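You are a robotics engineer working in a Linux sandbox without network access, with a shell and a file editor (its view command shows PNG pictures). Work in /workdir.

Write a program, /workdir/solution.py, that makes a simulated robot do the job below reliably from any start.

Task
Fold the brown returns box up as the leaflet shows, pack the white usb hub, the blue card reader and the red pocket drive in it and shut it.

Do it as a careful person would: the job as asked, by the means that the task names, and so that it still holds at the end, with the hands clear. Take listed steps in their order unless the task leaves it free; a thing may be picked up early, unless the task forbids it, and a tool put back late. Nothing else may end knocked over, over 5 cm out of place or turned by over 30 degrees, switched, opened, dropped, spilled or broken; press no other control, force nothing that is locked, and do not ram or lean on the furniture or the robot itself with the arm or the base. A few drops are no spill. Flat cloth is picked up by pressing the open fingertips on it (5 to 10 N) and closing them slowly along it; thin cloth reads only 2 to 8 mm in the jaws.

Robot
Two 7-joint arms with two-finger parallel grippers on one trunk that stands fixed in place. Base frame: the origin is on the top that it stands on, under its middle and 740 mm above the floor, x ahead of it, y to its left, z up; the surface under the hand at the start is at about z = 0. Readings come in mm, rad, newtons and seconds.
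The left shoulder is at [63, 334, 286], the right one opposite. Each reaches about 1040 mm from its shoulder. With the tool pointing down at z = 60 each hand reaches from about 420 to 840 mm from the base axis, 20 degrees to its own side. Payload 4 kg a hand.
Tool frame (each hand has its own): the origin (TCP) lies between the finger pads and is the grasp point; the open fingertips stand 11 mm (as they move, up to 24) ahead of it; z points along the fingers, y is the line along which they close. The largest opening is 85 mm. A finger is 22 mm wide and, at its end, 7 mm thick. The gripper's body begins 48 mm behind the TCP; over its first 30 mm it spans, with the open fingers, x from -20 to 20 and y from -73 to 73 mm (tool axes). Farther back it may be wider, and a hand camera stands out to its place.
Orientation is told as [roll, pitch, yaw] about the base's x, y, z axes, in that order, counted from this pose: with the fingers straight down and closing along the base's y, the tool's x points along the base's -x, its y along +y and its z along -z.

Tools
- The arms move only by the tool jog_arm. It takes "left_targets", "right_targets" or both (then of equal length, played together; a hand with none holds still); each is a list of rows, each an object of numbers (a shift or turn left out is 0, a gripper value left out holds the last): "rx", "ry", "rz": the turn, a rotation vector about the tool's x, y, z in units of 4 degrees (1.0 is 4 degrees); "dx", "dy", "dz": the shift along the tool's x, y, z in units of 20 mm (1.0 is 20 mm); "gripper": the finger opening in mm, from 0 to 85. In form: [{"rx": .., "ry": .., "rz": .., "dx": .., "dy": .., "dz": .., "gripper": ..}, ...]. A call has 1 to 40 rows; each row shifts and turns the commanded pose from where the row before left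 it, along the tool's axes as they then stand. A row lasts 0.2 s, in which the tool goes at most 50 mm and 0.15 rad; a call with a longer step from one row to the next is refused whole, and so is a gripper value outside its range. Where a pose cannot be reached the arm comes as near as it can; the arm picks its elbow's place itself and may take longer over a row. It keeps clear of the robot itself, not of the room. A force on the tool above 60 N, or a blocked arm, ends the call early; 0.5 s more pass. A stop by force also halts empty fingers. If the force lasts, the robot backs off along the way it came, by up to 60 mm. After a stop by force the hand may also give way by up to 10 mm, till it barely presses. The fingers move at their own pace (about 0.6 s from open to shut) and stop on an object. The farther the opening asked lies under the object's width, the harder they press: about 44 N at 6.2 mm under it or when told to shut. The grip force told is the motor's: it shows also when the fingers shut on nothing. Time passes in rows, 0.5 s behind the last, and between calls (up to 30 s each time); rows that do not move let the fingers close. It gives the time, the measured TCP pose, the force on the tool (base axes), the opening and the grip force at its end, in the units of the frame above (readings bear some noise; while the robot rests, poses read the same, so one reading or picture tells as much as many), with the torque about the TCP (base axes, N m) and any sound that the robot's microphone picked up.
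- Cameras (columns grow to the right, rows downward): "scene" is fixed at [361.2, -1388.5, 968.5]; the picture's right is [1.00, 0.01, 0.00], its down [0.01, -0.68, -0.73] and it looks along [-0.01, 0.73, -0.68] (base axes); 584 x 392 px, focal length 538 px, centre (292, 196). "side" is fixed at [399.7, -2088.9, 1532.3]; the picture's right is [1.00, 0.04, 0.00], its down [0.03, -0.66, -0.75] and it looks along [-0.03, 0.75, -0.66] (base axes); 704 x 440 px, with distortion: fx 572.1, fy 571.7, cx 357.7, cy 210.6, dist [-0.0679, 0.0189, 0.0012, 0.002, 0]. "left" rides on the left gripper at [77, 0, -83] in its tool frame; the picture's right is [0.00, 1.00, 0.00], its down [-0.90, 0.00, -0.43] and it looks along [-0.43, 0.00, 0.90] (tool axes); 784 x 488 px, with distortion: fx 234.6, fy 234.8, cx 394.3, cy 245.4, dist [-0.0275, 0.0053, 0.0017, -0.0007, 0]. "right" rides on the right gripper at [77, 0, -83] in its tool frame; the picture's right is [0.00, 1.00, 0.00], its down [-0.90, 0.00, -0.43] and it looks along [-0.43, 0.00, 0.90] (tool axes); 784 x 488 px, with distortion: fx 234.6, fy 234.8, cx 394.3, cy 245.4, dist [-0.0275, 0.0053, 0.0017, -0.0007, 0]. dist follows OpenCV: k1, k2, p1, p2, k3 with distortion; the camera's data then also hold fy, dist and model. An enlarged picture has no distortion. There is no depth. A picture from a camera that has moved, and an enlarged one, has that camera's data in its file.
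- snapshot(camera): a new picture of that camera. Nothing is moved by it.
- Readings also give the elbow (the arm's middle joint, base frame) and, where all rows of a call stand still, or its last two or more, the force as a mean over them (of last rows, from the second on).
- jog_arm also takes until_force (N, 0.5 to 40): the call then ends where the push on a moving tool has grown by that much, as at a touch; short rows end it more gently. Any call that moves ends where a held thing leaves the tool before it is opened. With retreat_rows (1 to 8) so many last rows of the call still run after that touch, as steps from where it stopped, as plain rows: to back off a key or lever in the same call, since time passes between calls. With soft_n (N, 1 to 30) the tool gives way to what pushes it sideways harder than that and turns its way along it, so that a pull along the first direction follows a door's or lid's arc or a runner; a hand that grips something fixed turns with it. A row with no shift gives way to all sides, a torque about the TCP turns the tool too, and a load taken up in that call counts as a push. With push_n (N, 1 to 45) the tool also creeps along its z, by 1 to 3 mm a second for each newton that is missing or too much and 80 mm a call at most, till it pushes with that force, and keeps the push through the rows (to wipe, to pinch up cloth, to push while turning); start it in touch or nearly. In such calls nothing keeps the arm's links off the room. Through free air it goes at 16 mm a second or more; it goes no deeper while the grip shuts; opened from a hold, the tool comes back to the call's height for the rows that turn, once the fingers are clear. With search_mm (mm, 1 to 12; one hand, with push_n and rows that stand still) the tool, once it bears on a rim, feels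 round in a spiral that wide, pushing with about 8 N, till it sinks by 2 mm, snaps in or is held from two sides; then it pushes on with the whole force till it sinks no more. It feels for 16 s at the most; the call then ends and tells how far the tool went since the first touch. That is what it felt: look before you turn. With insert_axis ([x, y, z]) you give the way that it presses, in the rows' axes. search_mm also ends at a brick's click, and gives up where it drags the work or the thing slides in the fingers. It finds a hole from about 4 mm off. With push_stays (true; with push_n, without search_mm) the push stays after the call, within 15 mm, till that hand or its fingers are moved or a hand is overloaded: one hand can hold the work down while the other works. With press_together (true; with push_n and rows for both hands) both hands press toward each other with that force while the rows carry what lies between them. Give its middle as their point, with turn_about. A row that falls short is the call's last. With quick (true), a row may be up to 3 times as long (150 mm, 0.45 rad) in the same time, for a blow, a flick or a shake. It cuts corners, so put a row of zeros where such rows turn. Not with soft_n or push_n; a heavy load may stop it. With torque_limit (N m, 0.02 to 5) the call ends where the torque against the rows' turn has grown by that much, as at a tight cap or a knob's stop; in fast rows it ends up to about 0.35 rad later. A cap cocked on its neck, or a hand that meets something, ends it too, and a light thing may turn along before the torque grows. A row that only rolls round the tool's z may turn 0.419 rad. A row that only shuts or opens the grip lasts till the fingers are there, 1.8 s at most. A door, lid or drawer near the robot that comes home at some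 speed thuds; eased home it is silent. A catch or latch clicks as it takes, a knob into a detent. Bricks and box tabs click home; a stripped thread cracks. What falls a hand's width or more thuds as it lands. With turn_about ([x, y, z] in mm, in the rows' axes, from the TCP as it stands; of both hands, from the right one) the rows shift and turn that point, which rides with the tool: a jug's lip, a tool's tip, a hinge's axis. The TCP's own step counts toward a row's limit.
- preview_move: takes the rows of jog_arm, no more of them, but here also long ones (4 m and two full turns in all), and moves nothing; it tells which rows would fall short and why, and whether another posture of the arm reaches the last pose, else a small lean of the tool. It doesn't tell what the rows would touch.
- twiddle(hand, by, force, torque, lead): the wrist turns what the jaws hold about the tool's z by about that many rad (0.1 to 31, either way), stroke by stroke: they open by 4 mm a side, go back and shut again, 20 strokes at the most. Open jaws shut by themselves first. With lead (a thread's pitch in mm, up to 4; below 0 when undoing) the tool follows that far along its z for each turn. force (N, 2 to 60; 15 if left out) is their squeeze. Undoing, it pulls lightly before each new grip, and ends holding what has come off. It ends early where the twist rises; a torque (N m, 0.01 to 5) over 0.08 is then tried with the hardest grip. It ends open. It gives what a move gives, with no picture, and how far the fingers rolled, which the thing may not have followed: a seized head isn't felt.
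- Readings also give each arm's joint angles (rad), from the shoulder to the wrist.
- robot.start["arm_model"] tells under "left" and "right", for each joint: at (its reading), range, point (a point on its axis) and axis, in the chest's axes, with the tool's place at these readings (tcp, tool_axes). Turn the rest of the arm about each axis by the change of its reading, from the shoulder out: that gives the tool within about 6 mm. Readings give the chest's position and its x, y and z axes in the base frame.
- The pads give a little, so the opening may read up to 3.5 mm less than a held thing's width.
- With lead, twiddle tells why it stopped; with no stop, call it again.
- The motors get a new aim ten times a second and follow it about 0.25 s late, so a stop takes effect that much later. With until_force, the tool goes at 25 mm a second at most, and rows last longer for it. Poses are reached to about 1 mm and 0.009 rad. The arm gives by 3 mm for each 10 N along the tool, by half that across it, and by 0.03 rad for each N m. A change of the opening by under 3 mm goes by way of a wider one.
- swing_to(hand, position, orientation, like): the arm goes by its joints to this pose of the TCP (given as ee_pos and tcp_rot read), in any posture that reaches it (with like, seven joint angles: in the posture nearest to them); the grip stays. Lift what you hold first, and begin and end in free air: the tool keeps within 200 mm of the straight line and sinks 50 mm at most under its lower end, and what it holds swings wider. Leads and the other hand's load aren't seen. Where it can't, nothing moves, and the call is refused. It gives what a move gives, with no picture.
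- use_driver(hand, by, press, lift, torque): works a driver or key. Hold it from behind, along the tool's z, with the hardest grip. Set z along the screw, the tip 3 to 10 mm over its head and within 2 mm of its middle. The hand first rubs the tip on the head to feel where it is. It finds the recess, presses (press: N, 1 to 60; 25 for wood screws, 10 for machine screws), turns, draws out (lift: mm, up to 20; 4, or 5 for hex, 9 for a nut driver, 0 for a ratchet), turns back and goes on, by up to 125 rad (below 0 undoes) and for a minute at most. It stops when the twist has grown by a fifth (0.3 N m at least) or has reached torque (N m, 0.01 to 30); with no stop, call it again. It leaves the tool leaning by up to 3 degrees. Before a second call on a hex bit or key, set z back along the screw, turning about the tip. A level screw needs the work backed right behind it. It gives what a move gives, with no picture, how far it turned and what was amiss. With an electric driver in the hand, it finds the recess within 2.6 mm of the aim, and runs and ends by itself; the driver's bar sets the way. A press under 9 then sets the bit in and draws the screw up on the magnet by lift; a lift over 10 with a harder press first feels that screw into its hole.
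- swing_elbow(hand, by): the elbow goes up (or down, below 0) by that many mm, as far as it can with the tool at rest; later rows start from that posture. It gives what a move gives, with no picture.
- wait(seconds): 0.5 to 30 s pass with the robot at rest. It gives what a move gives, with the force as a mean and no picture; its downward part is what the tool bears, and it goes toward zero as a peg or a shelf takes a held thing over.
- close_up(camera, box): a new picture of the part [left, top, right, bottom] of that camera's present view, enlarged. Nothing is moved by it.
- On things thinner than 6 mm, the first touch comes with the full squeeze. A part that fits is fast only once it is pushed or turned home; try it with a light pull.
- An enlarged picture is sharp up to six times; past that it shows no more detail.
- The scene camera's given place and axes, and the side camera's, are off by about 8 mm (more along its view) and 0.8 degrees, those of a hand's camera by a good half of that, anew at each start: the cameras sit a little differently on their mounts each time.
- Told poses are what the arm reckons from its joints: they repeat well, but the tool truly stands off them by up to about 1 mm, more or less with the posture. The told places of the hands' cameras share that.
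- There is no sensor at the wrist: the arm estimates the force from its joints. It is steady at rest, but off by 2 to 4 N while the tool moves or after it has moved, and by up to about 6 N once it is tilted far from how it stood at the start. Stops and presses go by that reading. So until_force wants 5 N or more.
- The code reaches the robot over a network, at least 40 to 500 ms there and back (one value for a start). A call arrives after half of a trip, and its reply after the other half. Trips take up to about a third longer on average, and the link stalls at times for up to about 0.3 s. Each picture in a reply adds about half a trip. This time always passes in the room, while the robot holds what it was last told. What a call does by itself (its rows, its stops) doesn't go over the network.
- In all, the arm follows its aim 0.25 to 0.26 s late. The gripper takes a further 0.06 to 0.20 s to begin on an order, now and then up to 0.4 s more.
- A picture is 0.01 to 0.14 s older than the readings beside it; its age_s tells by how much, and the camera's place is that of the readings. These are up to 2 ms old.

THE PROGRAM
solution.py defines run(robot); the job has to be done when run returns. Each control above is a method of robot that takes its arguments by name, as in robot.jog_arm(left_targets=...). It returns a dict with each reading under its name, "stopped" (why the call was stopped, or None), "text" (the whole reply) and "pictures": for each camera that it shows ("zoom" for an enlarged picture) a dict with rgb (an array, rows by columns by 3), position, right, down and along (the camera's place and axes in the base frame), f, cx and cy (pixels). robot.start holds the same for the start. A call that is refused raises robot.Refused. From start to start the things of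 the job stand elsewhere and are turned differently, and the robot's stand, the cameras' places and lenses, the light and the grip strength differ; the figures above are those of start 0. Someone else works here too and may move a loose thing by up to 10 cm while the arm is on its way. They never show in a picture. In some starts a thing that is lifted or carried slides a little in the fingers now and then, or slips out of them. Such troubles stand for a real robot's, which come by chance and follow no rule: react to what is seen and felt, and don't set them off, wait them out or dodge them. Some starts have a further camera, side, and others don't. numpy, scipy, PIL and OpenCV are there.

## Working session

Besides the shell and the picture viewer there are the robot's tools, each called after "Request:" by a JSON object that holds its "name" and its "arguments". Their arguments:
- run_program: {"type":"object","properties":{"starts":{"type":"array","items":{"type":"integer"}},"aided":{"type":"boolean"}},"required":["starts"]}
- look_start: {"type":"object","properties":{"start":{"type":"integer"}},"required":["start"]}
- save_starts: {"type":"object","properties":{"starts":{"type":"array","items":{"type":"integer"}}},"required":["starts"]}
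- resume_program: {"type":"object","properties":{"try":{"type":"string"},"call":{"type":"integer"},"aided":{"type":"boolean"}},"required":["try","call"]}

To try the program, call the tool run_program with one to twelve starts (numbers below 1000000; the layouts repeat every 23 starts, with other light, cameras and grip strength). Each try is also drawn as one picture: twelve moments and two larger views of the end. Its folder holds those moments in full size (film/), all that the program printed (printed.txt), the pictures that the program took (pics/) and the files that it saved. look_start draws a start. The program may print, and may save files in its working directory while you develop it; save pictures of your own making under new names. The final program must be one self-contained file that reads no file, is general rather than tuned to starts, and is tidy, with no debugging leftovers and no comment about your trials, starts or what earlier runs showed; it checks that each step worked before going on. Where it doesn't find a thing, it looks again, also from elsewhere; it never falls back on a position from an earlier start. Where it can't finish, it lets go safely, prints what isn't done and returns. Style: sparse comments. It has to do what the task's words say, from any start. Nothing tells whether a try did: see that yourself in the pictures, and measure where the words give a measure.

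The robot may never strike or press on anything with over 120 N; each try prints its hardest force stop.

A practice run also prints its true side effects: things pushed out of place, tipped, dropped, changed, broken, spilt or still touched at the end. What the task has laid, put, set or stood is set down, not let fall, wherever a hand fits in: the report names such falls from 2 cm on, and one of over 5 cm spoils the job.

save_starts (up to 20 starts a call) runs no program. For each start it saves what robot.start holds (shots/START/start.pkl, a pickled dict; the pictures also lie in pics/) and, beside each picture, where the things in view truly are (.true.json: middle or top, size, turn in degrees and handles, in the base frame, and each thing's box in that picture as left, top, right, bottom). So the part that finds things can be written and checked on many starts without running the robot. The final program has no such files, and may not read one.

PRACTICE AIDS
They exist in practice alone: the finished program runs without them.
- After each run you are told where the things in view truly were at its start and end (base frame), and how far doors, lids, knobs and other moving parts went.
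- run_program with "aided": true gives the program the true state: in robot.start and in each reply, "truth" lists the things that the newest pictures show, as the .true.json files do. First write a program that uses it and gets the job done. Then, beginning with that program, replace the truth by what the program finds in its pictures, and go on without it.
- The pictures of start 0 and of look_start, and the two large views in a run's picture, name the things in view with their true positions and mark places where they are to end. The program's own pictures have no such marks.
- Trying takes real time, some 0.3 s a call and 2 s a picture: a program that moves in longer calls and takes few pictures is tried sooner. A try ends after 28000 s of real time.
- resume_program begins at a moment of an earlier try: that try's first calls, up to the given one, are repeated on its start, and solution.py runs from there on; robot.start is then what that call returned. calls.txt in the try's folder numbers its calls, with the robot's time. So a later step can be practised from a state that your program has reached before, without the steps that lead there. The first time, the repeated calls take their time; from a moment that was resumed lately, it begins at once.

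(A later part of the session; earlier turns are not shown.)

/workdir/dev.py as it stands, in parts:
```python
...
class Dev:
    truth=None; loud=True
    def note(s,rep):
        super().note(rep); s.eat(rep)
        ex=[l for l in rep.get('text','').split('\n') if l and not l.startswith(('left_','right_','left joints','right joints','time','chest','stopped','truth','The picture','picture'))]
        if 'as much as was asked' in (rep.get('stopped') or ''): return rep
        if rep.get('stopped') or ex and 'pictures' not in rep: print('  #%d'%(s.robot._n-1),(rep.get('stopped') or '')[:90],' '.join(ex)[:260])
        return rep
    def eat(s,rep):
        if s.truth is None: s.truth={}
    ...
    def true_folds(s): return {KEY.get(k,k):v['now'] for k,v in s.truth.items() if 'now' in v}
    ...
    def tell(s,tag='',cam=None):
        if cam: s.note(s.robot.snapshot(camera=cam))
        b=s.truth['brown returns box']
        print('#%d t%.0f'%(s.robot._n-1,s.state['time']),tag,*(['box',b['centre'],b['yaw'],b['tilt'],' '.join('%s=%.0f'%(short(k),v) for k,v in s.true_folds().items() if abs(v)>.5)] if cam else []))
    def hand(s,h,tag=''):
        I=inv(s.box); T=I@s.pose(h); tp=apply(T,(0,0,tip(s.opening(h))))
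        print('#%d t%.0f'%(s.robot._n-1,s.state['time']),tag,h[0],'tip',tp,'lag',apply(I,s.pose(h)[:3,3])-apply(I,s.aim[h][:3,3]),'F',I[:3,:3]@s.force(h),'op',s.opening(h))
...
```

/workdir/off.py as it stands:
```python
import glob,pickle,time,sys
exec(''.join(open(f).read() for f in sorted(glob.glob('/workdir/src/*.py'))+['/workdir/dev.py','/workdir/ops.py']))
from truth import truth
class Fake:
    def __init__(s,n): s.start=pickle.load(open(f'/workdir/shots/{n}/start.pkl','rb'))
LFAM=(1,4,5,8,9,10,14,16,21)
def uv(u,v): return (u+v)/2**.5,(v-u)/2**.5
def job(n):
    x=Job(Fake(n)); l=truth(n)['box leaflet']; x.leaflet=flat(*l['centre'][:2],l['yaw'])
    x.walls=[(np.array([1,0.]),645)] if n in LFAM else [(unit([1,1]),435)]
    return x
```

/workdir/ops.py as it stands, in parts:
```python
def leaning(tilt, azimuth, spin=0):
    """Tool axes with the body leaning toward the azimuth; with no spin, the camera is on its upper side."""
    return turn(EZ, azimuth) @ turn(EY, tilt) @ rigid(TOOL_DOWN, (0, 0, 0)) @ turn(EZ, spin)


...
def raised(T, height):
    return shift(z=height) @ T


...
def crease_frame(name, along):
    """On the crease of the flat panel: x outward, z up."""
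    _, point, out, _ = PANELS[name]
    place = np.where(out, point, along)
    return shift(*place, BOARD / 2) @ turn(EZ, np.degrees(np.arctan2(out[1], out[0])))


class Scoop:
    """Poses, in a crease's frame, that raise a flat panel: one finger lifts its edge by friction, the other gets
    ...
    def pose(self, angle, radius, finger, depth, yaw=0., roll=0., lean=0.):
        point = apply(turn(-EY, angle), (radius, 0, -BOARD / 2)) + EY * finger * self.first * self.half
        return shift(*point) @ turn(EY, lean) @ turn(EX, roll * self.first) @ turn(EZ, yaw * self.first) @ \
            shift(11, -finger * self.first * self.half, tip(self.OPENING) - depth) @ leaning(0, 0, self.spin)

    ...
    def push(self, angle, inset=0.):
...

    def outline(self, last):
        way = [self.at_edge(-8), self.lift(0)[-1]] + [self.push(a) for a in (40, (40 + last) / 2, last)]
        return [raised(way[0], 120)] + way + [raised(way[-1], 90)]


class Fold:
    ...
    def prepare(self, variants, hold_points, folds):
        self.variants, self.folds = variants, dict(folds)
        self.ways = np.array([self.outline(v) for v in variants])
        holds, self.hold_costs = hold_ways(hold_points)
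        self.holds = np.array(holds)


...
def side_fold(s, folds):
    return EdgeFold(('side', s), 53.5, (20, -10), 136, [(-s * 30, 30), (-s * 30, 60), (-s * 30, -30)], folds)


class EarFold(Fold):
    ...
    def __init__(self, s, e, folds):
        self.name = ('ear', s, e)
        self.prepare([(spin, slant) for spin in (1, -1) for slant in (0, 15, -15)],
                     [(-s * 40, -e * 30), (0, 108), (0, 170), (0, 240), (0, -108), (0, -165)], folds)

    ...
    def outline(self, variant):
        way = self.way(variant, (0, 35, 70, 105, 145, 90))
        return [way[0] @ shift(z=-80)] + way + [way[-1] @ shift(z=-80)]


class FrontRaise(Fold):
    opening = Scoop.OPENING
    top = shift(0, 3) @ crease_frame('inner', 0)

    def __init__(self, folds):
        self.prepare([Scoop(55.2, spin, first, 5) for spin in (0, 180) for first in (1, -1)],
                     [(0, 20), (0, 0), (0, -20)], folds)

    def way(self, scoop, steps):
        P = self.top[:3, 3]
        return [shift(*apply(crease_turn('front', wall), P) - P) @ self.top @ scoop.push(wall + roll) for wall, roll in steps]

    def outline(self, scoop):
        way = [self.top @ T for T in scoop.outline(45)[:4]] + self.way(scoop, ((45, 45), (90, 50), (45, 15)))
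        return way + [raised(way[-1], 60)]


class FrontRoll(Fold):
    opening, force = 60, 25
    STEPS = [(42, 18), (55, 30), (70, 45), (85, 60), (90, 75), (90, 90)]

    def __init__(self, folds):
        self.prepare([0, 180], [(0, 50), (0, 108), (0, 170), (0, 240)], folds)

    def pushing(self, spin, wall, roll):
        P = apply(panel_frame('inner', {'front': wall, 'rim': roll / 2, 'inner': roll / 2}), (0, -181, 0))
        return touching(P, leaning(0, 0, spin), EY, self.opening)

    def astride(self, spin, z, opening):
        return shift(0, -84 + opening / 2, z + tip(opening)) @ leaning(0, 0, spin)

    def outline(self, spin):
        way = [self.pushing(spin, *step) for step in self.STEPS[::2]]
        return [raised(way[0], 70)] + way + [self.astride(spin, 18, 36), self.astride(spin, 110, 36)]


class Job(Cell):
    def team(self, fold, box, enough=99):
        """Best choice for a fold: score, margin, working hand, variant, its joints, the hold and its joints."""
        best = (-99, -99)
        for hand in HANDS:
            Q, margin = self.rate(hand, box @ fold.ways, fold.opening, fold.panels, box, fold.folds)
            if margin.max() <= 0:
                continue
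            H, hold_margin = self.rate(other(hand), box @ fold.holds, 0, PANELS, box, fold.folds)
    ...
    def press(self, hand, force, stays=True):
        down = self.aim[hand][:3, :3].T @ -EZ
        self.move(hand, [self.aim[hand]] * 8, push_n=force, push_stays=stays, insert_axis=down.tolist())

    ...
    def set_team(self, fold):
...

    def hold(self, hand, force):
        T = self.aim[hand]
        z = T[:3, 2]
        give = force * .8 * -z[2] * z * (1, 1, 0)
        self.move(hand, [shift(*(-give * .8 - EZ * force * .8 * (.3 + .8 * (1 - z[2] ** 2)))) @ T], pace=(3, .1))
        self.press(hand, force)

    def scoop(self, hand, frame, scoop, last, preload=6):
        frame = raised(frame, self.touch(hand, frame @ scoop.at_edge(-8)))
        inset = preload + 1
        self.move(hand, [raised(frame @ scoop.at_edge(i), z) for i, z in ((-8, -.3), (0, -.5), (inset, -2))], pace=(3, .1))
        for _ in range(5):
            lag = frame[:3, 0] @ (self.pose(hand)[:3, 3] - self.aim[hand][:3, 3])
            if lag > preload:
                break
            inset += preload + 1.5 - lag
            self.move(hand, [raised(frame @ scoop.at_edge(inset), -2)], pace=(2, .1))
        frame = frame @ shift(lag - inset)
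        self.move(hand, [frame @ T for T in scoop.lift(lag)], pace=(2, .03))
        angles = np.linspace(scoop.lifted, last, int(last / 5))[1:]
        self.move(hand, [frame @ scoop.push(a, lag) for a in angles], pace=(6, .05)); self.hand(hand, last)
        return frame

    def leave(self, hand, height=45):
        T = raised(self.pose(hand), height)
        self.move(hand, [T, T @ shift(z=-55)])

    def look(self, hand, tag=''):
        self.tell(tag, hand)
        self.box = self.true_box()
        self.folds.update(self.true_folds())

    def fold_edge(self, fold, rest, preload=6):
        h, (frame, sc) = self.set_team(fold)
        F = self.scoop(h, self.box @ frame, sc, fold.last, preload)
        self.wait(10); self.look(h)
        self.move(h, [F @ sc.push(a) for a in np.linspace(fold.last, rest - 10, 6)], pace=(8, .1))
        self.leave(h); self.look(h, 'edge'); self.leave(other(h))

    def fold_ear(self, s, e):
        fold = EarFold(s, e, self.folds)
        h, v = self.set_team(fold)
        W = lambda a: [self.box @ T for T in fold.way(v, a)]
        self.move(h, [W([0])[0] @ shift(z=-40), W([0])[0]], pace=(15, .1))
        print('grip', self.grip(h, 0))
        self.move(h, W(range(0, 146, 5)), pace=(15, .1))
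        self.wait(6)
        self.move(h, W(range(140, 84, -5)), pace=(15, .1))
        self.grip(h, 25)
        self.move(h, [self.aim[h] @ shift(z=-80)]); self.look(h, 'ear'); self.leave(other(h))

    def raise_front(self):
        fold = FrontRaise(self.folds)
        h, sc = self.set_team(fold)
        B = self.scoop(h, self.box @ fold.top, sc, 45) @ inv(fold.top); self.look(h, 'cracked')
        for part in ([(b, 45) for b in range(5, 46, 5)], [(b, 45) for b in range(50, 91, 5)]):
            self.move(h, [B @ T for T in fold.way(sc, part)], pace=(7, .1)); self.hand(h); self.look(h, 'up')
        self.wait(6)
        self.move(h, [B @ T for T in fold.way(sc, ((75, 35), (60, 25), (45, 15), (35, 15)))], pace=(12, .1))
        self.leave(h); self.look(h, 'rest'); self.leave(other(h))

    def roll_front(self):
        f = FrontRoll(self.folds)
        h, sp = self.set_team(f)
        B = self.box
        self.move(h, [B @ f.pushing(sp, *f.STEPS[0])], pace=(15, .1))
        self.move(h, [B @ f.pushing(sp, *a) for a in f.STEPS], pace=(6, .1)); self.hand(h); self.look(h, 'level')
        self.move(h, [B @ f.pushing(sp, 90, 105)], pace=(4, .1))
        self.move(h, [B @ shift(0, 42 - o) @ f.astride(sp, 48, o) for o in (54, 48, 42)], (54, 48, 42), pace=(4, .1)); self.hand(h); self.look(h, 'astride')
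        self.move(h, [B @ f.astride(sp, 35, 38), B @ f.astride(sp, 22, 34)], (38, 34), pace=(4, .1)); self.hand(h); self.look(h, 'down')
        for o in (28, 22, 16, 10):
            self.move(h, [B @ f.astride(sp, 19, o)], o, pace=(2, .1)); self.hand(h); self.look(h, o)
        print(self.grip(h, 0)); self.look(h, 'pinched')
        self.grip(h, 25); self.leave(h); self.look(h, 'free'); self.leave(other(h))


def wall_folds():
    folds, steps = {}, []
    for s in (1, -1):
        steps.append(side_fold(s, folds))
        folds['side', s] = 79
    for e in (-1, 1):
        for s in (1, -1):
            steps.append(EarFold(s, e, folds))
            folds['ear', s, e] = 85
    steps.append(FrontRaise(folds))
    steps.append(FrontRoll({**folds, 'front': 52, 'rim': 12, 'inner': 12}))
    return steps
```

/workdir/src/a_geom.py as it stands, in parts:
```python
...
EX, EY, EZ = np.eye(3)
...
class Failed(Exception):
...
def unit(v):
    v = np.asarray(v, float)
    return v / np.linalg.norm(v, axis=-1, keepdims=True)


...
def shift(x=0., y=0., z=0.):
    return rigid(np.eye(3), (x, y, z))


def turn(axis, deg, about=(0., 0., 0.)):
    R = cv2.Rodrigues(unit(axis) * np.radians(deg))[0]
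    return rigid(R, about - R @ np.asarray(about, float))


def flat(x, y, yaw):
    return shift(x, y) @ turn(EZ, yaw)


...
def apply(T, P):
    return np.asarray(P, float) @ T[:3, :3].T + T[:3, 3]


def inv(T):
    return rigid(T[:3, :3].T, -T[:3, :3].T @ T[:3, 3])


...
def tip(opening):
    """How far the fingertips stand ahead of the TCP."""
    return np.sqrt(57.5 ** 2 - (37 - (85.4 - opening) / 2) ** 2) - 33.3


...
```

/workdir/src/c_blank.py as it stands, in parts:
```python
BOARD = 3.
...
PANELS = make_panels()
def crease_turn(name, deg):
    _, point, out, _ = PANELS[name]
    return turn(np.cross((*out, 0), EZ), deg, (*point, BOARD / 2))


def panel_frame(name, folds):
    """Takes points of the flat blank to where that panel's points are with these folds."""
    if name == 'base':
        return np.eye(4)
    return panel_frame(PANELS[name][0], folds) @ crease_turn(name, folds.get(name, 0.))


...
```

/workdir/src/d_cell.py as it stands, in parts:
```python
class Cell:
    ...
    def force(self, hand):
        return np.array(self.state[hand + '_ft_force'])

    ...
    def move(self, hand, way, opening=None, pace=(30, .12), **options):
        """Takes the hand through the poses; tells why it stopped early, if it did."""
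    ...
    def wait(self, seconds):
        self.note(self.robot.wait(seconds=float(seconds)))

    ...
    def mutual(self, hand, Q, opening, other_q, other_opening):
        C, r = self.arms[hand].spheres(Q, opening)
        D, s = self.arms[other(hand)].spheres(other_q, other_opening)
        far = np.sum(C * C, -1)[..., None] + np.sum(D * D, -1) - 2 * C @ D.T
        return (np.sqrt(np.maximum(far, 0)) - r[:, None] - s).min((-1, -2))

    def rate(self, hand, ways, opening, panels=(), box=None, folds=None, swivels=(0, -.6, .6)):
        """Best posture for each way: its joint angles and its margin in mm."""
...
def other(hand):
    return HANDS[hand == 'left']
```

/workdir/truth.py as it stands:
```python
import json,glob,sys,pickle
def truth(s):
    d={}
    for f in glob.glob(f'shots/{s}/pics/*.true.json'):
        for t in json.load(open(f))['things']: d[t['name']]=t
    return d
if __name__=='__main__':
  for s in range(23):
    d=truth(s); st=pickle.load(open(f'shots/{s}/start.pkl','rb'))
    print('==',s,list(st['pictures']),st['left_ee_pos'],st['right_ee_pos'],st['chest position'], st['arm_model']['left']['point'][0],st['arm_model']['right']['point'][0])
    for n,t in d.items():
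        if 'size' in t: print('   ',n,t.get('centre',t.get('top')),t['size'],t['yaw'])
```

```bash
cd /workdir
python3 - <<'EOF'
s=open('ops.py').read()
a=s.index("class FrontRaise"); b=s.index("class Job")
s=s[:a]+'''class FrontFold(Fold):
    opening = Scoop.OPENING
    top = shift(0, 3) @ crease_frame('inner', 0)

    def __init__(self, folds):
        self.prepare([Scoop(55.2, spin, first, 5) for spin in (0, 180) for first in (1, -1)],
                     [(0, 20), (0, 0), (0, 35)], folds)

    def raising(self, scoop, wall):
        P = self.top[:3, 3]
        return shift(*apply(crease_turn('front', wall), P) - P) @ self.top @ scoop.push(wall + 45)

    def rolling(self, scoop, roll):
        rim = min(.8 * roll, 90)
        wall = panel_frame('inner', {'front': 90, 'rim': rim, 'inner': roll - rim})
        axes = turn(-EX, np.interp(roll, (90, 160), (-5, 12))) @ leaning(0, -90, scoop.spin)
        gap = 11 * abs(axes[:3, 0] @ wall[:3, 2])
        P = apply(wall, (0, -141.2 - np.interp(roll, (45, 90, 180), (34, 39, 44)), -gap))
        return shift(*P) @ axes @ shift(z=-tip(self.opening))

    def outline(self, scoop):
        way = [self.top @ T for T in scoop.outline(45)[:4]] + [self.raising(scoop, 45)]
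        way += [self.rolling(scoop, roll) for roll in (45, 90, 135, 180)]
        return way + [shift(0, 15, 100) @ way[-1]]


'''+s[b:]
s=s.replace("53.5, (20, -10), 136,","53.5, (20, -10), 150,")
s=s.replace('''    def outline(self, last):
''','''    def angle(self, T):
        """How far the panel is round while the hand pushes it in this pose."""
        x, _, z = apply(T, (11 if self.spin else -11, 0, tip(self.OPENING))) if False else \\
            min((apply(T, (c, 0, tip(self.OPENING))) for c in (-11, 11)), key=lambda p: p[0])
        return np.degrees(np.arctan2(z, x) + BOARD / 2 / np.hypot(x, z))

    def outline(self, last):
''').replace('''apply(T, (11 if self.spin else -11, 0, tip(self.OPENING))) if False else \\
            min(''','min(')
a=s.index("    def fold_edge"); b=s.index("    def fold_ear")
s=s[:a]+'''    def fold_edge(self, fold, rest, preload=6):
        h, (frame, sc) = self.set_team(fold)
        held = self.pose(other(h))[:3, 3]
        F = self.scoop(h, self.box @ frame, sc, min(fold.last, 135), preload)
        a = min(fold.last, 135)
        while True:
            G = shift(*(self.pose(other(h))[:2, 3] - held[:2])) @ self.box @ frame
            G[2, 3] = F[2, 3]
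            now = sc.angle(inv(G) @ self.pose(h)); print('angle %.1f' % now, a); self.hand(h); self.look(h)
            if now > fold.last - 2 or a > 175:
                break
            a += min(1.3 * (fold.last - now), 14)
            self.move(h, [F @ sc.push(a)], pace=(2, .05))
        self.wait(10); self.look(h)
        self.move(h, [F @ sc.push(b) for b in np.linspace(a, rest - 10, 6)], pace=(8, .1))
        self.leave(h); self.look(h, 'edge'); self.leave(other(h))

'''+s[b:]
a=s.index("    def raise_front"); b=s.index("def wall_folds")
s=s[:a]+'''    def fold_front(self):
        fold = FrontFold(self.folds)
        h, sc = self.set_team(fold)
        self.scoop(h, self.box @ fold.top, sc, 45); self.look(h, 'cracked')
        B = self.box
        self.move(h, [B @ fold.raising(sc, a) for a in range(5, 86, 5)], pace=(7, .1)); self.hand(h); self.look(h, 'up')
        for last in (75, 105, 135, 165, 180):
            self.move(h, [B @ fold.rolling(sc, a) for a in range(last - 25, last + 1, 5) if last < 180 or a > 165], pace=(5, .1)); self.hand(h); self.look(h, last)
        for k in range(6):
            self.move(h, [shift(*B[:3, 1] * -3) @ self.aim[h]], pace=(2, .1)); self.hand(h); self.look(h, k)
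            if self.force(h) @ B[:3, 1] > 20 or 'click' in self.state['text']:
                break
        self.move(h, [B @ shift(0, 15) @ fold.rolling(sc, 180)]); self.look(h, 'off')
        self.leave(h); self.look(h, 'free'); self.leave(other(h))


'''+s[b:]
s=s.replace('''    steps.append(FrontRaise(folds))
    steps.append(FrontRoll({**folds, 'front': 52, 'rim': 12, 'inner': 12}))
''','''    steps.append(FrontFold(folds))
''').replace("folds['side', s] = 79","folds['side', s] = 90").replace("        folds['side', s] = 90\n","        folds.update({('side', s): 90, ('ear', s, 1): -20, ('ear', s, -1): -20})\n")
s=s.replace("way = self.way(variant, (0, 35, 70, 105, 145, 90))","way = self.way(variant, (self.folds.get(self.name, 0), 30, 70, 105, 145, 90))")
s=s.replace("""        self.move(h, [W([0])[0] @ shift(z=-40), W([0])[0]], pace=(15, .1))""","""        a0 = self.folds[fold.name]
        self.move(h, [W([a0])[0] @ shift(z=-40), W([a0])[0]], pace=(15, .1))""").replace("W(range(0, 146, 5))","W(np.linspace(a0, 145, 30))")
open('ops.py','w').write(s)
d=open('dev.py').read()
d=d.replace("ex and 'pictures' not in rep","ex and ('pictures' not in rep or 'click' in rep['text'] or 'sound' in rep['text'])")
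open('dev.py','w').write(d)
EOF
cat > e1.py <<'EOF'
class X(Dev,Job): pass
def uv(u,v): return (u+v)/2**.5,(v-u)/2**.5
def run(robot):
    x=X(robot); x.leaflet=flat(420,-53,-55); h='right'; x.walls=[(unit([1,1]),435)]
    x.look(h)
    for s in(1,-1): x.fold_edge(side_fold(s,x.folds),90)
    for e in(-1,1):
        for s in(1,-1): x.fold_ear(s,e)
    x.fold_front()
EOF
./m; cat > t.py <<'EOF'
from off import *
x=job(22); B=flat(443,-495,47)
for f in wall_folds():
    b=x.team(f,B); print(getattr(f,'name','front'),b[:4],b[5][1][:3,3] if len(b)>2 else '')
f=wall_folds()[-1]; sc=f.variants[0]
for T in [f.raising(sc,a) for a in(0,45,80,85,90)]+[f.rolling(sc,r) for r in range(45,181,15)]: print(apply(T,(0,0,tip(40))),T[:3,0],T[:3,2])
EOF
python3 t.py
```

```text
('side', 1) (np.float64(23.07879647094856), np.float64(33.07879647094856), 'right', np.int64(6)) [-28.8  62.1  29.2]
('side', -1) (np.float64(17.759681143287224), np.float64(27.759681143287224), 'right', np.int64(3)) [30.  62.4 29.2]
('ear', 1, -1) (np.float64(33.2), np.float64(38.2), 'right', np.int64(3)) [ -4.4 240.   28.9]
('ear', -1, -1) (np.float64(38.29736873571272), np.float64(38.29736873571272), 'right', np.int64(3)) [  0.  240.   26.9]
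('ear', 1, 1) (np.float64(31.0), np.float64(40.0), 'right', np.int64(5)) [ -3.8 237.8  28.9]
('ear', -1, 1) (np.float64(17.906119329477775), np.float64(17.906119329477775), 'right', np.int64(3)) [  0.  240.   26.9]
front (-99, -99) 
[   0.  -188.6   31. ] [-0.   1.   0.1] [-0.   0.1 -1. ]
[   0.  -134.1   82.8] [-0.   1.   0.1] [-0.   0.1 -1. ]
[ -0.  -79.3  91.8] [-0.   1.   0.1] [-0.   0.1 -1. ]
[ -0.  -71.4  90.3] [-0.   1.   0.1] [-0.   0.1 -1. ]
[ -0.  -63.7  88.1] [-0.   1.   0.1] [-0.   0.1 -1. ]
[  0.  -59.6  90. ] [-0.   1.   0.1] [ 0.   0.1 -1. ]
[  0.  -48.7  82.1] [-0.   1.   0.1] [ 0.   0.1 -1. ]
[  0.  -40.5  70.8] [-0.   1.   0.1] [ 0.   0.1 -1. ]
[  0.  -36.1  59. ] [-0.   1.   0.1] [ 0.   0.1 -1. ]
[  0.  -35.2  49.3] [-0.  1.  0.] [ 0.  0. -1.]
[  0.  -36.3  39.9] [-0.  1. -0.] [ 0. -0. -1.]
[  0.  -39.5  31.1] [-0.   1.  -0.1] [ 0.  -0.1 -1. ]
[  0.  -45.   22.8] [-0.   1.  -0.2] [ 0.  -0.2 -1. ]
[  0.  -52.7  15.7] [-0.   1.  -0.2] [ 0.  -0.2 -1. ]
[  0.  -62.5  10.5] [-0.   1.  -0.2] [ 0.  -0.2 -1. ]
```

```bash
cd /workdir; cat > t.py <<'EOF'
from off import *
x=job(22); B=flat(443,-495,47)
f=wall_folds()[-1]
Q,m=x.rate('right',B@f.ways,40,(),B,f.folds); print(m)
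H,hm=x.rate('left',B@f.holds,0,PANELS,B,f.folds)
for j in np.argsort(-hm)[:12]:
    i=np.argmax(m); T=f.holds[j%len(f.holds)][1]
    print(hm[j].round(),T[:3,3],T[:3,2],[x.mutual('right',Q[i],40,H[j,-1],0).round() for i in (0,2)])
EOF
python3 t.py
```

```text
[  7.   20.5  40.   40.   -8.4 -26.1  38.2  38.2  38.2  38.2  38.2  38.2]
31.0 [ 0.   9.1 27.7] [-0.  -0.7 -0.7] [array([ 81.,  71.,  83.,  73.,  50.,  16.,  -9., -26., -23.,  -4.]), array([ 81.,  71.,  83.,  73.,  80.,  26., -13., -49., -20.,  12.])]
30.0 [ 0.   9.1 27.7] [-0.  -0.7 -0.7] [array([ 74.,  68.,  76.,  69.,  50.,  16.,  -8., -25., -23.,  -4.]), array([ 74.,  68.,  76.,  69.,  76.,  26., -13., -49., -20.,  12.])]
30.0 [ 0.   9.1 27.7] [-0.  -0.7 -0.7] [array([ 89.,  72.,  86.,  75.,  50.,  16.,  -8., -25., -23.,  -4.]), array([ 89.,  72.,  86.,  75.,  79.,  26., -13., -49., -20.,  12.])]
16.0 [ 1.2 37.1 29.2] [-0.2 -0.4 -0.9] [array([123., 105.,  96.,  89.,  49.,  11.,  -5., -24., -18., -27.]), array([135., 116., 126., 118.,  78.,  26., -12., -40., -19.,   1.])]
15.0 [ 1.2 37.1 29.2] [-0.2 -0.4 -0.9] [array([123., 105.,  96.,  89.,  49.,  11.,  -5., -24., -18., -27.]), array([135., 116., 126., 118.,  78.,  26., -12., -40., -19.,   1.])]
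12.0 [ 0.  29.1 27.7] [-0.  -0.7 -0.7] [array([ 72.,  67.,  75.,  68.,  67.,  20., -15., -27., -10.,  11.]), array([ 72.,  67.,  75.,  68.,  74.,  39.,   0., -32.,  -9.,  19.])]
12.0 [ 4.6 27.9 27.7] [-0.4 -0.6 -0.7] [array([141., 126., 117., 109.,  65.,  20., -14., -25., -15.,  11.]), array([172., 155., 147., 142.,  96.,  37.,  -1., -32., -10.,  19.])]
11.0 [ 1.2 37.1 29.2] [-0.2 -0.4 -0.9] [array([123., 105.,  96.,  89.,  49.,  11.,  -5., -24., -18., -27.]), array([135., 116., 126., 118.,  78.,  26., -12., -40., -19.,   1.])]
10.0 [ 0.  29.1 27.7] [-0.  -0.7 -0.7] [array([ 82.,  69.,  83.,  71.,  67.,  20., -15., -27., -10.,  10.]), array([ 82.,  69.,  83.,  71.,  84.,  39.,   0., -32.,  -9.,  19.])]
10.0 [ 4.6 27.9 27.7] [-0.4 -0.6 -0.7] [array([141., 126., 117., 110.,  65.,  20., -14., -25., -15.,  11.]), array([170., 156., 148., 142.,  96.,  38.,  -0., -32., -10.,  19.])]
10.0 [ 0.  29.1 27.7] [-0.  -0.7 -0.7] [array([ 65.,  60.,  68.,  61.,  67.,  21., -15., -26., -10.,  11.]), array([ 65.,  60.,  68.,  61.,  67.,  39.,   1., -32.,  -9.,  19.])]
10.0 [ 4.6 27.9 27.7] [-0.4 -0.6 -0.7] [array([141., 126., 117., 109.,  65.,  20., -13., -24., -16.,  11.]), array([172., 155., 147., 142.,  96.,  37.,  -1., -32., -10.,  19.])]
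```

```bash
cd /workdir; python3 - <<'EOF'
s=open('ops.py').read()
a=s.index("class FrontFold"); b=s.index("class Job")
s=s[:a]+'''class FrontRaise(Fold):
    opening = Scoop.OPENING
    top = shift(0, 3) @ crease_frame('inner', 0)

    def __init__(self, folds):
        self.prepare([Scoop(55.2, spin, first, 5) for spin in (0, 180) for first in (1, -1)],
                     [(0, 20), (0, 0), (0, 35)], folds)

    def raising(self, scoop, wall):
        P = self.top[:3, 3]
        return shift(*apply(crease_turn('front', wall), P) - P) @ self.top @ scoop.push(wall + 45)

    def outline(self, scoop):
        way = [self.top @ T for T in scoop.outline(45)[:4]] + [self.raising(scoop, a) for a in (45, 85, 20)]
        return way + [raised(way[-1], 70)]


class FrontRoll(Fold):
    opening = 0

    def __init__(self, folds):
        self.prepare([0, 180], [(0, 108), (0, 150), (0, 200), (0, 250)], folds)

    def rolling(self, spin, roll, front=90):
        rim = min(.8 * roll, 90)
        wall = panel_frame('inner', {'front': front, 'rim': rim, 'inner': roll - rim})
        axes = turn(-EX, np.interp(roll, (90, 160), (-5, 12))) @ leaning(0, -90, spin)
        gap = 11 * abs(axes[:3, 0] @ wall[:3, 2])
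        P = apply(wall, (0, -141.2 - np.interp(roll, (45, 90, 180), (34, 39, 44)), -gap))
        return shift(*P) @ axes @ shift(z=-tip(self.opening))

    def outline(self, spin):
        way = [self.rolling(spin, 15, 35)] + [self.rolling(spin, roll) for roll in (45, 90, 135, 180)]
        return [raised(way[0], 70)] + way + [shift(0, 15, 100) @ way[-1]]


'''+s[b:]
a=s.index("    def fold_front"); b=s.index("def wall_folds")
s=s[:a]+'''    def raise_front(self):
        fold = FrontRaise(self.folds)
        h, sc = self.set_team(fold)
        self.scoop(h, self.box @ fold.top, sc, 45); self.look(h, 'cracked')
        B = self.box
        self.move(h, [B @ fold.raising(sc, a) for a in range(5, 86, 5)], pace=(7, .1)); self.hand(h); self.look(h, 'up')
        self.move(h, [B @ fold.raising(sc, a) for a in range(80, 19, -10)], pace=(12, .1))
        self.leave(h); self.look(h, 'rest'); self.leave(other(h))

    def roll_front(self):
        fold = FrontRoll(self.folds)
        h, sc = self.set_team(fold)
        B = self.box
        self.move(h, [B @ fold.rolling(sc, 15, 35)])
        self.move(h, [B @ fold.rolling(sc, r, f) for r, f in zip(np.linspace(15, 45, 8), np.linspace(35, 90, 8))], pace=(7, .1)); self.hand(h); self.look(h, 'up')
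        for last in (75, 105, 135, 165, 180):
            self.move(h, [B @ fold.rolling(sc, a) for a in range(last - 25, last + 1, 5) if last < 180 or a > 165], pace=(5, .1)); self.hand(h); self.look(h, last)
        for k in range(6):
            self.move(h, [shift(*B[:3, 1] * -3) @ self.aim[h]], pace=(2, .1)); self.hand(h); self.look(h, k)
            if self.force(h) @ B[:3, 1] > 20:
                break
        self.move(h, [B @ shift(0, 15) @ fold.rolling(sc, 180)]); self.look(h, 'off')
        self.leave(h); self.look(h, 'free'); self.leave(other(h))


'''+s[b:]
s=s.replace('''    steps.append(FrontFold(folds))
''','''    steps.append(FrontRaise(folds))
    steps.append(FrontRoll({**folds, 'front': 50, 'rim': 20}))
''')
open('ops.py','w').write(s)
EOF
sed -i 's/    x.fold_front()/    x.raise_front(); x.roll_front()/' e1.py; ./m; cat > t.py <<'EOF'
from off import *
x=job(22); B=flat(443,-495,47)
for f in wall_folds()[-2:]:
    b=x.team(f,B); print(getattr(f,'name','front'),b[:4],b[5][1][:3,3] if len(b)>2 else '')
EOF
python3 t.py
```

```text
front (np.float64(10.473565671455702), np.float64(25.473565671455702), 'right', np.int64(3)) [ 0.   9.1 27.7]
front (np.float64(38.2), np.float64(38.2), 'right', np.int64(1)) [  0.  250.   26.9]
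```

Request:
{"name": "resume_program", "arguments": {"try": "runs/040_start22", "call": 59, "aided": true}}

```text
start 22: the program ran to its end; ended at 577 s after 201 calls; force stops 1, the hardest at 60 N; side effects: none; picture: runs/041_start22/film.png
truly, at the start (base frame, mm): brown returns box middle [245.0, -306.0, 2.0], turned 44.0 degrees; white usb hub middle [475.0, -635.0, 9.0], turned 104.0 degrees; brown returns box inside top [244.0, -305.0, 3.0], turned 44.0 degrees; blue card reader middle [448.0, -490.0, 9.0], turned -36.0 degrees; red pocket drive middle [559.0, -428.0, 8.0], turned -60.0 degrees; box leaflet middle [420.0, -53.0, 133.0], turned -55.0 degrees; brown returns box inner wall middle [361.0, -427.0, 2.0], turned to -0.0 degrees (shut 90.0, open 0.0); brown returns box wall top middle [340.0, -405.0, 2.0], turned to -0.0 degrees (shut 90.0, open 0.0); brown returns box front wall middle [320.0, -384.0, 2.0], turned to -0.0 degrees (shut 90.0, open 0.0); brown returns box left front ear middle [231.0, -469.0, 2.0], turned to -0.0 degrees (shut 90.0, open 0.0); brown returns box right front ear middle [408.0, -298.0, 2.0], turned to -0.0 degrees (shut 90.0, open 0.0); brown returns box right side middle [333.0, -220.0, 2.0], turned to 0.0 degrees (shut 90.0, open 0.0)
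truly, at the end (base frame, mm): brown returns box middle [410.0, -470.0, 2.0], turned 36.0 degrees; white usb hub middle [523.0, -806.0, 9.0], turned 45.0 degrees; brown returns box inside top [409.0, -468.0, 3.0], turned 36.0 degrees; blue card reader middle [594.0, -721.0, 9.0], turned -135.0 degrees; red pocket drive middle [707.0, -396.0, 8.0], turned -135.0 degrees; brown returns box lid middle [285.0, -299.0, 2.0], turned to 0.8 degrees (shut 90.0, open 0.0); brown returns box left front ear middle [404.0, -574.0, 27.0], turned to 85.3 degrees (shut 90.0, open 0.0); brown returns box right front ear middle [517.0, -500.0, 27.0], turned to 71.7 degrees (shut 90.0, open 0.0); brown returns box back wall middle [346.0, -383.0, 2.0], turned to -1.0 degrees (shut 90.0, open 0.0); brown returns box right side middle [487.0, -413.0, 29.0], turned to 91.5 degrees (shut 90.0, open 0.0); brown returns box left side middle [333.0, -527.0, 29.0], turned to 91.1 degrees (shut 90.0, open 0.0); brown returns box lid flap middle [227.0, -220.0, 2.0], turned to 1.0 degrees (shut 90.0, open 0.0); brown returns box right lid wing middle [374.0, -230.0, 2.0], turned to 0.9 degrees (shut 90.0, open 0.0); brown returns box front wall middle [474.0, -557.0, 2.0], turned to 0.3 degrees (shut 90.0, open 0.0); brown returns box left lid wing middle [192.0, -363.0, 2.0], turned to 0.8 degrees (shut 90.0, open 0.0); brown returns box right back ear middle [416.0, -365.0, 28.0], turned to 84.9 degrees (shut 90.0, open 0.0)
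truly, parts that move: brown returns box inner wall turns from 90 (shut) to 0 (open) degrees: -0 at the start, -0.1 to 0.1 on the way, -0.1 at the end; brown returns box wall top turns from 90 (shut) to 0 (open) degrees: -0 at the start, -0 to 1.4 on the way, 0.1 at the end; brown returns box front wall turns from 90 (shut) to 0 (open) degrees: -0 at the start, -0.3 to 1.2 on the way, 0.3 at the end; brown returns box left front ear turns from 90 (shut) to 0 (open) degrees: -0 at the start, -56.9 to 145.5 on the way, 85.3 at the end; brown returns box right front ear turns from 90 (shut) to 0 (open) degrees: -0 at the start, -72.3 to 133.5 on the way, 71.7 at the end; brown returns box right side turns from 90 (shut) to 0 (open) degrees: 0 at the start, 0 to 159 on the way, 91.5 at the end; brown returns box left side turns from 90 (shut) to 0 (open) degrees: 0.2 at the start, 0.2 to 154.3 on the way, 91.1 at the end; brown returns box back wall turns from 90 (shut) to 0 (open) degrees: 0 at the start, -4.5 to 0.5 on the way, -1 at the end
r--=85 ear++=85 ear-+=84 wing+=1 lid=1 flap=1 wing-=1
#177 t556  r tip [  0.7 -33.5  49.3] lag [ 0.1  0.8 -0. ] F [0.3 0.1 0.7] op 0.0
#178 t556 105 box [410.0, -470.0, 2.0] 36.0 0 side+=92 side-=91 ear+-=72 back=-1 ear--=85 ear++=85 ear-+=84 wing+=1 lid=1 flap=1 wing-=1
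#179 t558  r tip [  0.5 -37.6  31.5] lag [-0.   1.1  0.4] F [-0.  -0.7  1.1] op 0.0
#180 t558 135 box [410.0, -470.0, 2.0] 36.0 0 side+=92 side-=91 ear+-=72 back=-1 ear--=85 ear++=85 ear-+=84 wing+=1 lid=1 flap=1 wing-=1
#181 t560  r tip [  0.5 -51.7  15.8] lag [0.  0.3 0.1] F [0.5 0.2 0.1] op 0.0
#182 t560 165 box [410.0, -470.0, 2.0] 36.0 0 side+=92 side-=91 ear+-=72 back=-1 ear--=85 ear++=85 ear-+=84 wing+=1 lid=1 flap=1 wing-=1
#183 t562  r tip [  0.7 -61.6  10.6] lag [0.2 0.2 0.1] F [-1.3 -0.4 -0.4] op 0.0
#184 t562 180 box [410.0, -470.0, 2.0] 36.0 0 side+=92 side-=91 ear+-=72 back=-1 ear--=85 ear++=85 ear-+=84 wing+=1 lid=1 flap=1 wing-=1
#185 t564  r tip [  0.8 -64.3  11.1] lag [0.3 0.5 0.6] F [-0.3 -0.1  0.1] op 0.0
#186 t564 0 box [410.0, -470.0, 2.0] 36.0 0 side+=92 side-=91 ear+-=72 back=-1 ear--=85 ear++=85 ear-+=84 wing+=1 lid=1 flap=1 wing-=1
#187 t565  r tip [  0.4 -67.3  10.6] lag [-0.1  0.5  0.1] F [0.9 0.4 0.2] op 0.0
#188 t565 1 box [410.0, -470.0, 2.0] 36.0 0 side+=92 side-=91 ear+-=72 back=-1 ear--=85 ear++=85 ear-+=84 wing+=1 lid=1 flap=1 wing-=1
#189 t567  r tip [  1.  -70.6  10.3] lag [ 0.5  0.2 -0.2] F [-0.5  0.6 -0.4] op 0.0
#190 t567 2 box [410.0, -470.0, 2.0] 36.0 0 side+=92 side-=91 ear+-=72 back=-1 ear--=85 ear++=85 ear-+=84 wing+=1 lid=1 flap=1 wing-=1
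#191 t568  r tip [  0.7 -73.7  11.3] lag [0.2 0.1 0.8] F [ 0.4  0.8 -1.7] op 0.0
#192 t568 3 box [410.0, -470.0, 2.0] 36.0 0 side+=92 side-=91 ear+-=72 back=-1 ear--=85 ear++=85 ear-+=84 wing+=1 lid=1 flap=1 wing-=1
#193 t570  r tip [  0.6 -76.8  10.7] lag [0.1 0.1 0.2] F [ 0.5  0.3 -0.9] op 0.0
#194 t570 4 box [410.0, -470.0, 2.0] 36.0 0 side+=92 side-=91 ear+-=72 back=-1 ear--=85 ear++=85 ear-+=84 wing+=1 lid=1 flap=1 wing-=1
#195 t571  r tip [  0.4 -79.2  11. ] lag [-0.1  0.6  0.5] F [0.5 0.2 0.3] op 0.0
#196 t571 5 box [410.0, -470.0, 2.0] 36.0 0 side+=92 side-=91 ear+-=72 back=-1 ear--=85 ear++=85 ear-+=84 wing+=1 lid=1 flap=1 wing-=1
#198 t573 off box [410.0, -470.0, 2.0] 36.0 0 side+=92 side-=91 ear+-=72 back=-1 ear--=85 ear++=85 ear-+=84 wing+=1 lid=1 flap=1 wing-=1
#200 t575 free box [410.0, -470.0, 2.0] 36.0 0 side+=92 side-=91 ear+-=72 back=-1 ear--=85 ear++=85 ear-+=84 wing+=1 lid=1 flap=1 wing-=1
```

```bash
cd /workdir; grep -v "^#1[7-9][0-9]" runs/041_start22/printed.txt | cut -c1-190 | sed 's/wing.=1//g; s/lid=1//; s/flap=1//' | head -75
```

```text
#1 t120  box [443.0, -495.0, 2.0] 47.0 0 
team 33 right 6 hold [-28.8  62.1  29.2] [-2.5 -4.3 -8.7]
#11 t148  box [444.0, -495.0, 2.0] 47.0 0 
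#17 t166 135 r tip [ 76.7 -10.2  30.2] lag [ 0.6 -0.3  1.8] F [3.6 0.8 2.8] op 40.3
angle 132.5 135
#17 t166  r tip [ 76.7 -10.2  30.2] lag [ 0.6 -0.3  1.8] F [3.6 0.8 2.8] op 40.3
#18 t166  box [443.0, -500.0, 1.0] 46.0 0 side+=131
angle 137.1 149
#19 t169  r tip [76.7 -6.6 25.7] lag [ 2.5 -0.6  4.9] F [3.9 3.3 8.8] op 40.3
#20 t169  box [443.0, -500.0, 1.0] 46.0 0 side+=140 ear+-=-10 ear++=-10
angle 145.8 163
#21 t171  r tip [73.1 -6.7 21.3] lag [ 3.2 -0.7  9.2] F [ 5.2  3.6 17.2] op 41.1
#22 t171  box [443.0, -500.0, 1.0] 46.0 0 side+=148 ear+-=-30 ear++=-30
angle 153.5 168.44594828414384
#23 t172  r tip [70.7 -7.  16.8] lag [ 1.9 -0.9  8.4] F [ 3.8  3.5 16.5] op 41.1
#24 t172  box [443.0, -500.0, 1.0] 46.0 0 side+=157 ear+-=-62 ear++=-62
#26 t183  box [443.0, -501.0, 1.0] 46.0 0 side+=159 ear+-=-72 ear++=-72
  #27 stopped in row 6 (right hand): the held thing left the tool; the commanded pose is now the 
#29 t188 edge box [443.0, -501.0, 1.0] 46.0 0 side+=95 ear+-=-41 ear++=-41
team 24 right 3 hold [30.  62.4 29.2] [-0.  -5.  -8.7]
#40 t213  box [441.0, -497.0, 1.0] 46.0 0 side+=95 ear+-=-41 ear++=-41
#45 t230 135 r tip [-80.2  19.   29.2] lag [-0.5 -1.1  0.7] F [-3.  -0.5  3.9] op 40.3
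angle 133.3 135
#45 t230  r tip [-80.2  19.   29.2] lag [-0.5 -1.1  0.7] F [-3.  -0.5  3.9] op 40.3
#46 t230  box [442.0, -498.0, 1.0] 46.0 0 side+=95 side-=133 ear+-=-41 ear++=-41
angle 141.9 149
#47 t232  r tip [-76.   20.1  24.9] lag [-2.7 -1.4  4. ] F [-6.7  0.2  9.2] op 40.3
#48 t232  box [442.0, -498.0, 1.0] 46.0 0 side+=95 side-=142 ear+-=-41 ear--=-15 ear++=-41 ear-+=-15
angle 148.7 159.47369292631126
#49 t234  r tip [-73.2  20.2  21.1] lag [-3.4 -1.2  6.6] F [-8.1  0.9 14.8] op 40.8
#50 t234  box [442.0, -498.0, 1.0] 46.0 0 side+=95 side-=148 ear+-=-41 ear--=-31 ear++=-41 ear-+=-31
#52 t245  box [443.0, -499.0, 1.0] 46.0 0 side+=95 side-=154 ear+-=-41 ear--=-57 ear++=-41 ear-+=-57
#55 t251 edge box [443.0, -499.0, 1.0] 46.0 0 side+=95 side-=92 ear+-=-41 ear--=-31 ear++=-41 ear-+=-31
team 40 right 3 hold [ -4.4 240.   28.9] [-2.6  0.  -9.7]
#65 t275  box [440.0, -496.0, 2.0] 47.0 0 side+=95 side-=92 ear+-=-41 ear--=-31 ear++=-41 ear-+=-31
grip 2.9
#74 t304 ear box [430.0, -489.0, 48.0] 35.0 17 rim=1 side+=93 side-=92 ear+-=92 back=-2 ear--=-31 ear++=-41 ear-+=-30  8 flap=2 
  #75 stopped in row 3 (left hand): the force on the tool passed its limit at 60 N (the readings stops so far: 1, the hardest at 60 N
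team 40 right 3 hold [ -3.8 167.8  28.9] [-2.2 -1.3 -9.7]
#84 t321  box [434.0, -493.0, 2.0] 35.0 0 side+=92 side-=91 ear+-=72 back=-1 ear--=-30 ear++=-40 ear-+=-30    
grip 3.1
#93 t350 ear box [436.0, -494.0, 2.0] 35.0 0 side+=92 side-=92 ear+-=72 back=-1 ear--=86 ear++=-40 ear-+=-30    
team 40 right 5 hold [  0.  240.   26.9] [  0.   0. -10.]
#103 t370  box [436.0, -494.0, 2.0] 35.0 0 side+=92 side-=92 ear+-=72 back=-1 ear--=86 ear++=-40 ear-+=-30    
grip 2.9
#112 t401 ear box [437.0, -495.0, 2.0] 35.0 0 side+=92 side-=92 ear+-=72 ear--=86 ear++=85 ear-+=-30   
team 13 right 3 hold [  0.  240.   26.9] [  0.   0. -10.]
#123 t426  box [437.0, -497.0, 2.0] 35.0 0 side+=92 side-=92 ear+-=72 back=-1 ear--=86 ear++=85 ear-+=-30    
grip 2.9
#132 t456 ear box [437.0, -498.0, 2.0] 35.0 0 side+=92 side-=91 ear+-=72 ear--=86 ear++=85 ear-+=84   
team 25 right 2 hold [ 0.   9.1 27.7] [-0.  -7.1 -7.1]
  #143 stopped in row 8 (left hand): the arm was blocked; the commanded pose is now the measured  stops so far: 2, the hardest at 60 N
#144 t483  box [435.0, -499.0, 2.0] 35.0 0 side+=92 side-=91 ear+-=72 ear--=85 ear++=85 ear-+=84    
#154 t503 45 r tip [  -1.  -147.9   30.8] lag [-1.1  0.3 -0.1] F [ 0.2 -0.6 -0.9] op 40.0
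#155 t503 cracked box [409.0, -466.0, 2.0] 36.0 0 side+=92 side-=91 ear+-=72 ear--=85 ear++=85 ear-+=84  lid=2  
#156 t511  r tip [  0.3 -70.6  90.7] lag [0.2 0.8 0.4] F [-0.8  0.4 -0.9] op 40.0
#157 t511 up box [409.0, -466.0, 2.0] 36.0 0 side+=92 side-=91 ear+-=72 ear--=85 ear++=85 ear-+=84  lid=2  
#160 t516 rest box [409.0, -466.0, 2.0] 36.0 0 side+=92 side-=91 ear+-=72 ear--=85 ear++=85 ear-+=84  lid=2  
team 40 right 0 hold [  0.  200.   26.9] [  0.   0. -10.]
#200 t575 free box [410.0, -470.0, 2.0] 36.0 0 side+=92 side-=91 ear+-=72 back=-1 ear--=85 ear++=85 ear-+=84    
```

View /workdir/runs/041_start22/film.png

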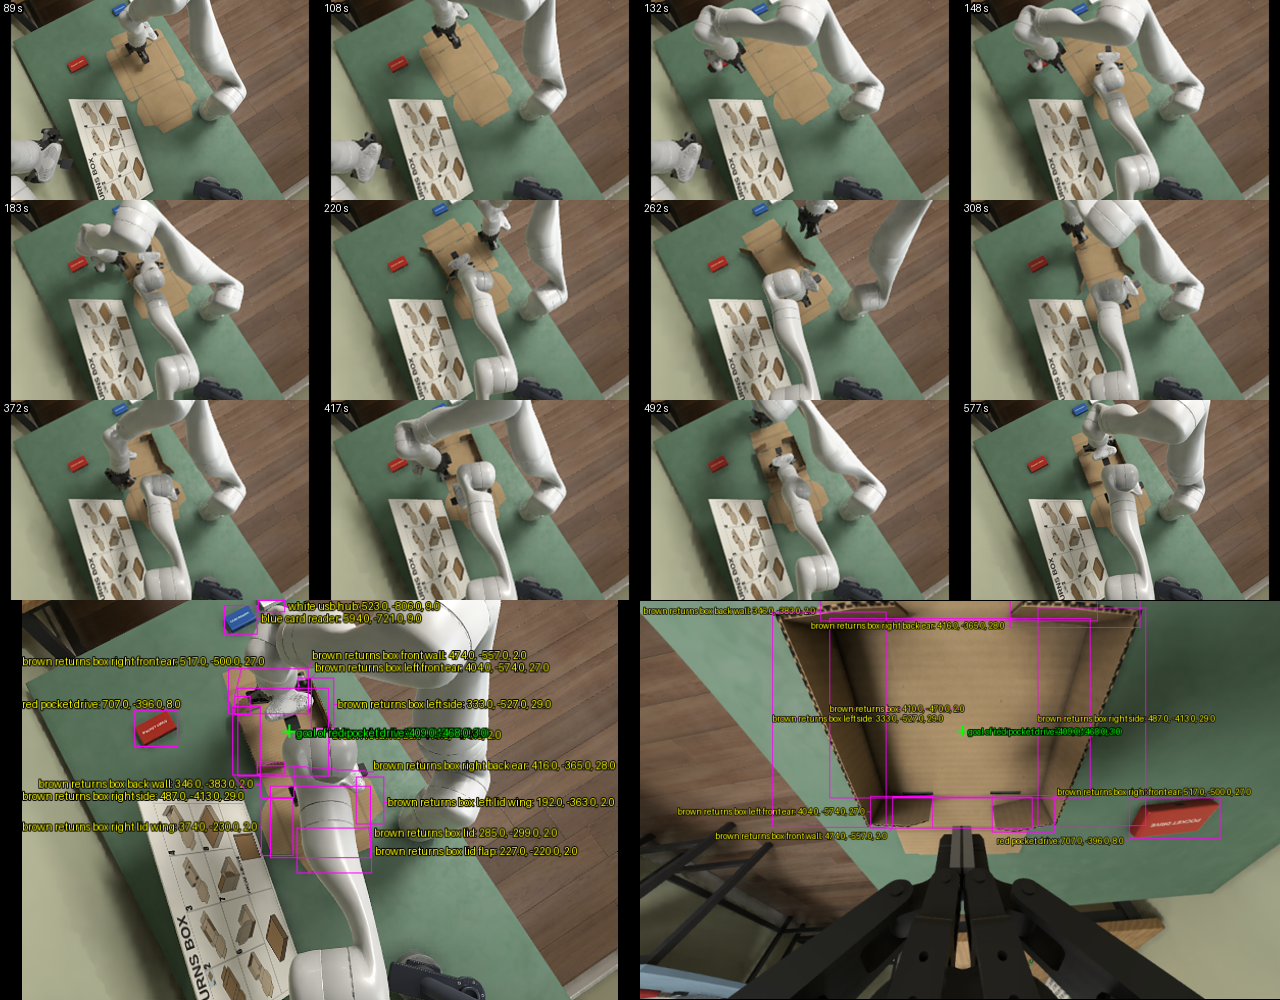

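```bash
cd /workdir; python3 - <<'EOF'
s=open('ops.py').read()
s=s.replace("53.5, (20, -10), 150,","53.5, (20, -10), 145,")
s=s.replace("        self.name = ('ear', s, e)\n","        self.name = ('ear', s, e)\n        folds = {**folds, ('side', s): min(folds['side', s], 88)}\n")
s=s.replace("        self.move(hand, [self.aim[hand]] * 8, push_n","        return self.move(hand, [self.aim[hand]] * 8, push_n")
a=s.index("    def hold(self"); b=s.index("    def scoop(self")
s=s[:a]+'''    def hold(self, hand, force):
        T = self.aim[hand]
        z = T[:3, 2]
        force = min(force, 20 / (.3 + .8 * (1 - z[2] ** 2)) * .85)
        give = force * .8 * -z[2] * z * (1, 1, 0)
        self.move(hand, [shift(*(-give * .8 - EZ * force * .8 * (.3 + .8 * (1 - z[2] ** 2)))) @ T], pace=(3, .1)); self.hand(hand, 'pre')
        while self.press(hand, force):
            self.hand(hand, 'blocked')
            force -= 5
            if force < 12:
                raise Failed('the %s hand cannot hold the blank down' % hand)
        self.hand(hand, 'held')

'''+s[b:]
open('ops.py','w').write(s)
d=open('dev.py').read()
d=d.replace("if abs(v)>.5)","if abs(v)>2.5 and abs(v-s.told.get(k,0))>1.5)").replace("    truth=None; loud=True","    truth=None; told={}")
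d=d.replace("""if cam else []))
""","""if cam else []))
        if cam: s.told={**s.told,**{k:v for k,v in s.true_folds().items() if abs(v-s.told.get(k,0))>1.5}}
""").replace("abs(v)>2.5 and ","")
open('dev.py','w').write(d)
EOF
cat > e1.py <<'EOF'
class X(Dev,Job): pass
def uv(u,v): return (u+v)/2**.5,(v-u)/2**.5
def run(robot):
    x=X(robot); x.leaflet=flat(420,-53,-55); h='right'; x.walls=[(unit([1,1]),435)]
    x.folds={('side',1):91,('side',-1):91,('ear',1,-1):72,('ear',-1,-1):85,('ear',1,1):86,('ear',-1,1):86}
    x.look(h)
    x.raise_front(); x.roll_front()
EOF
./m; sed -n 189,194p runs/041_start22/calls.txt
```

```text
189 454.3 s jog_arm
190 455.7 s jog_arm
191 456.0 s snapshot
192 457.7 s jog_arm
193 458.9 s jog_arm
194 459.8 s jog_arm
```

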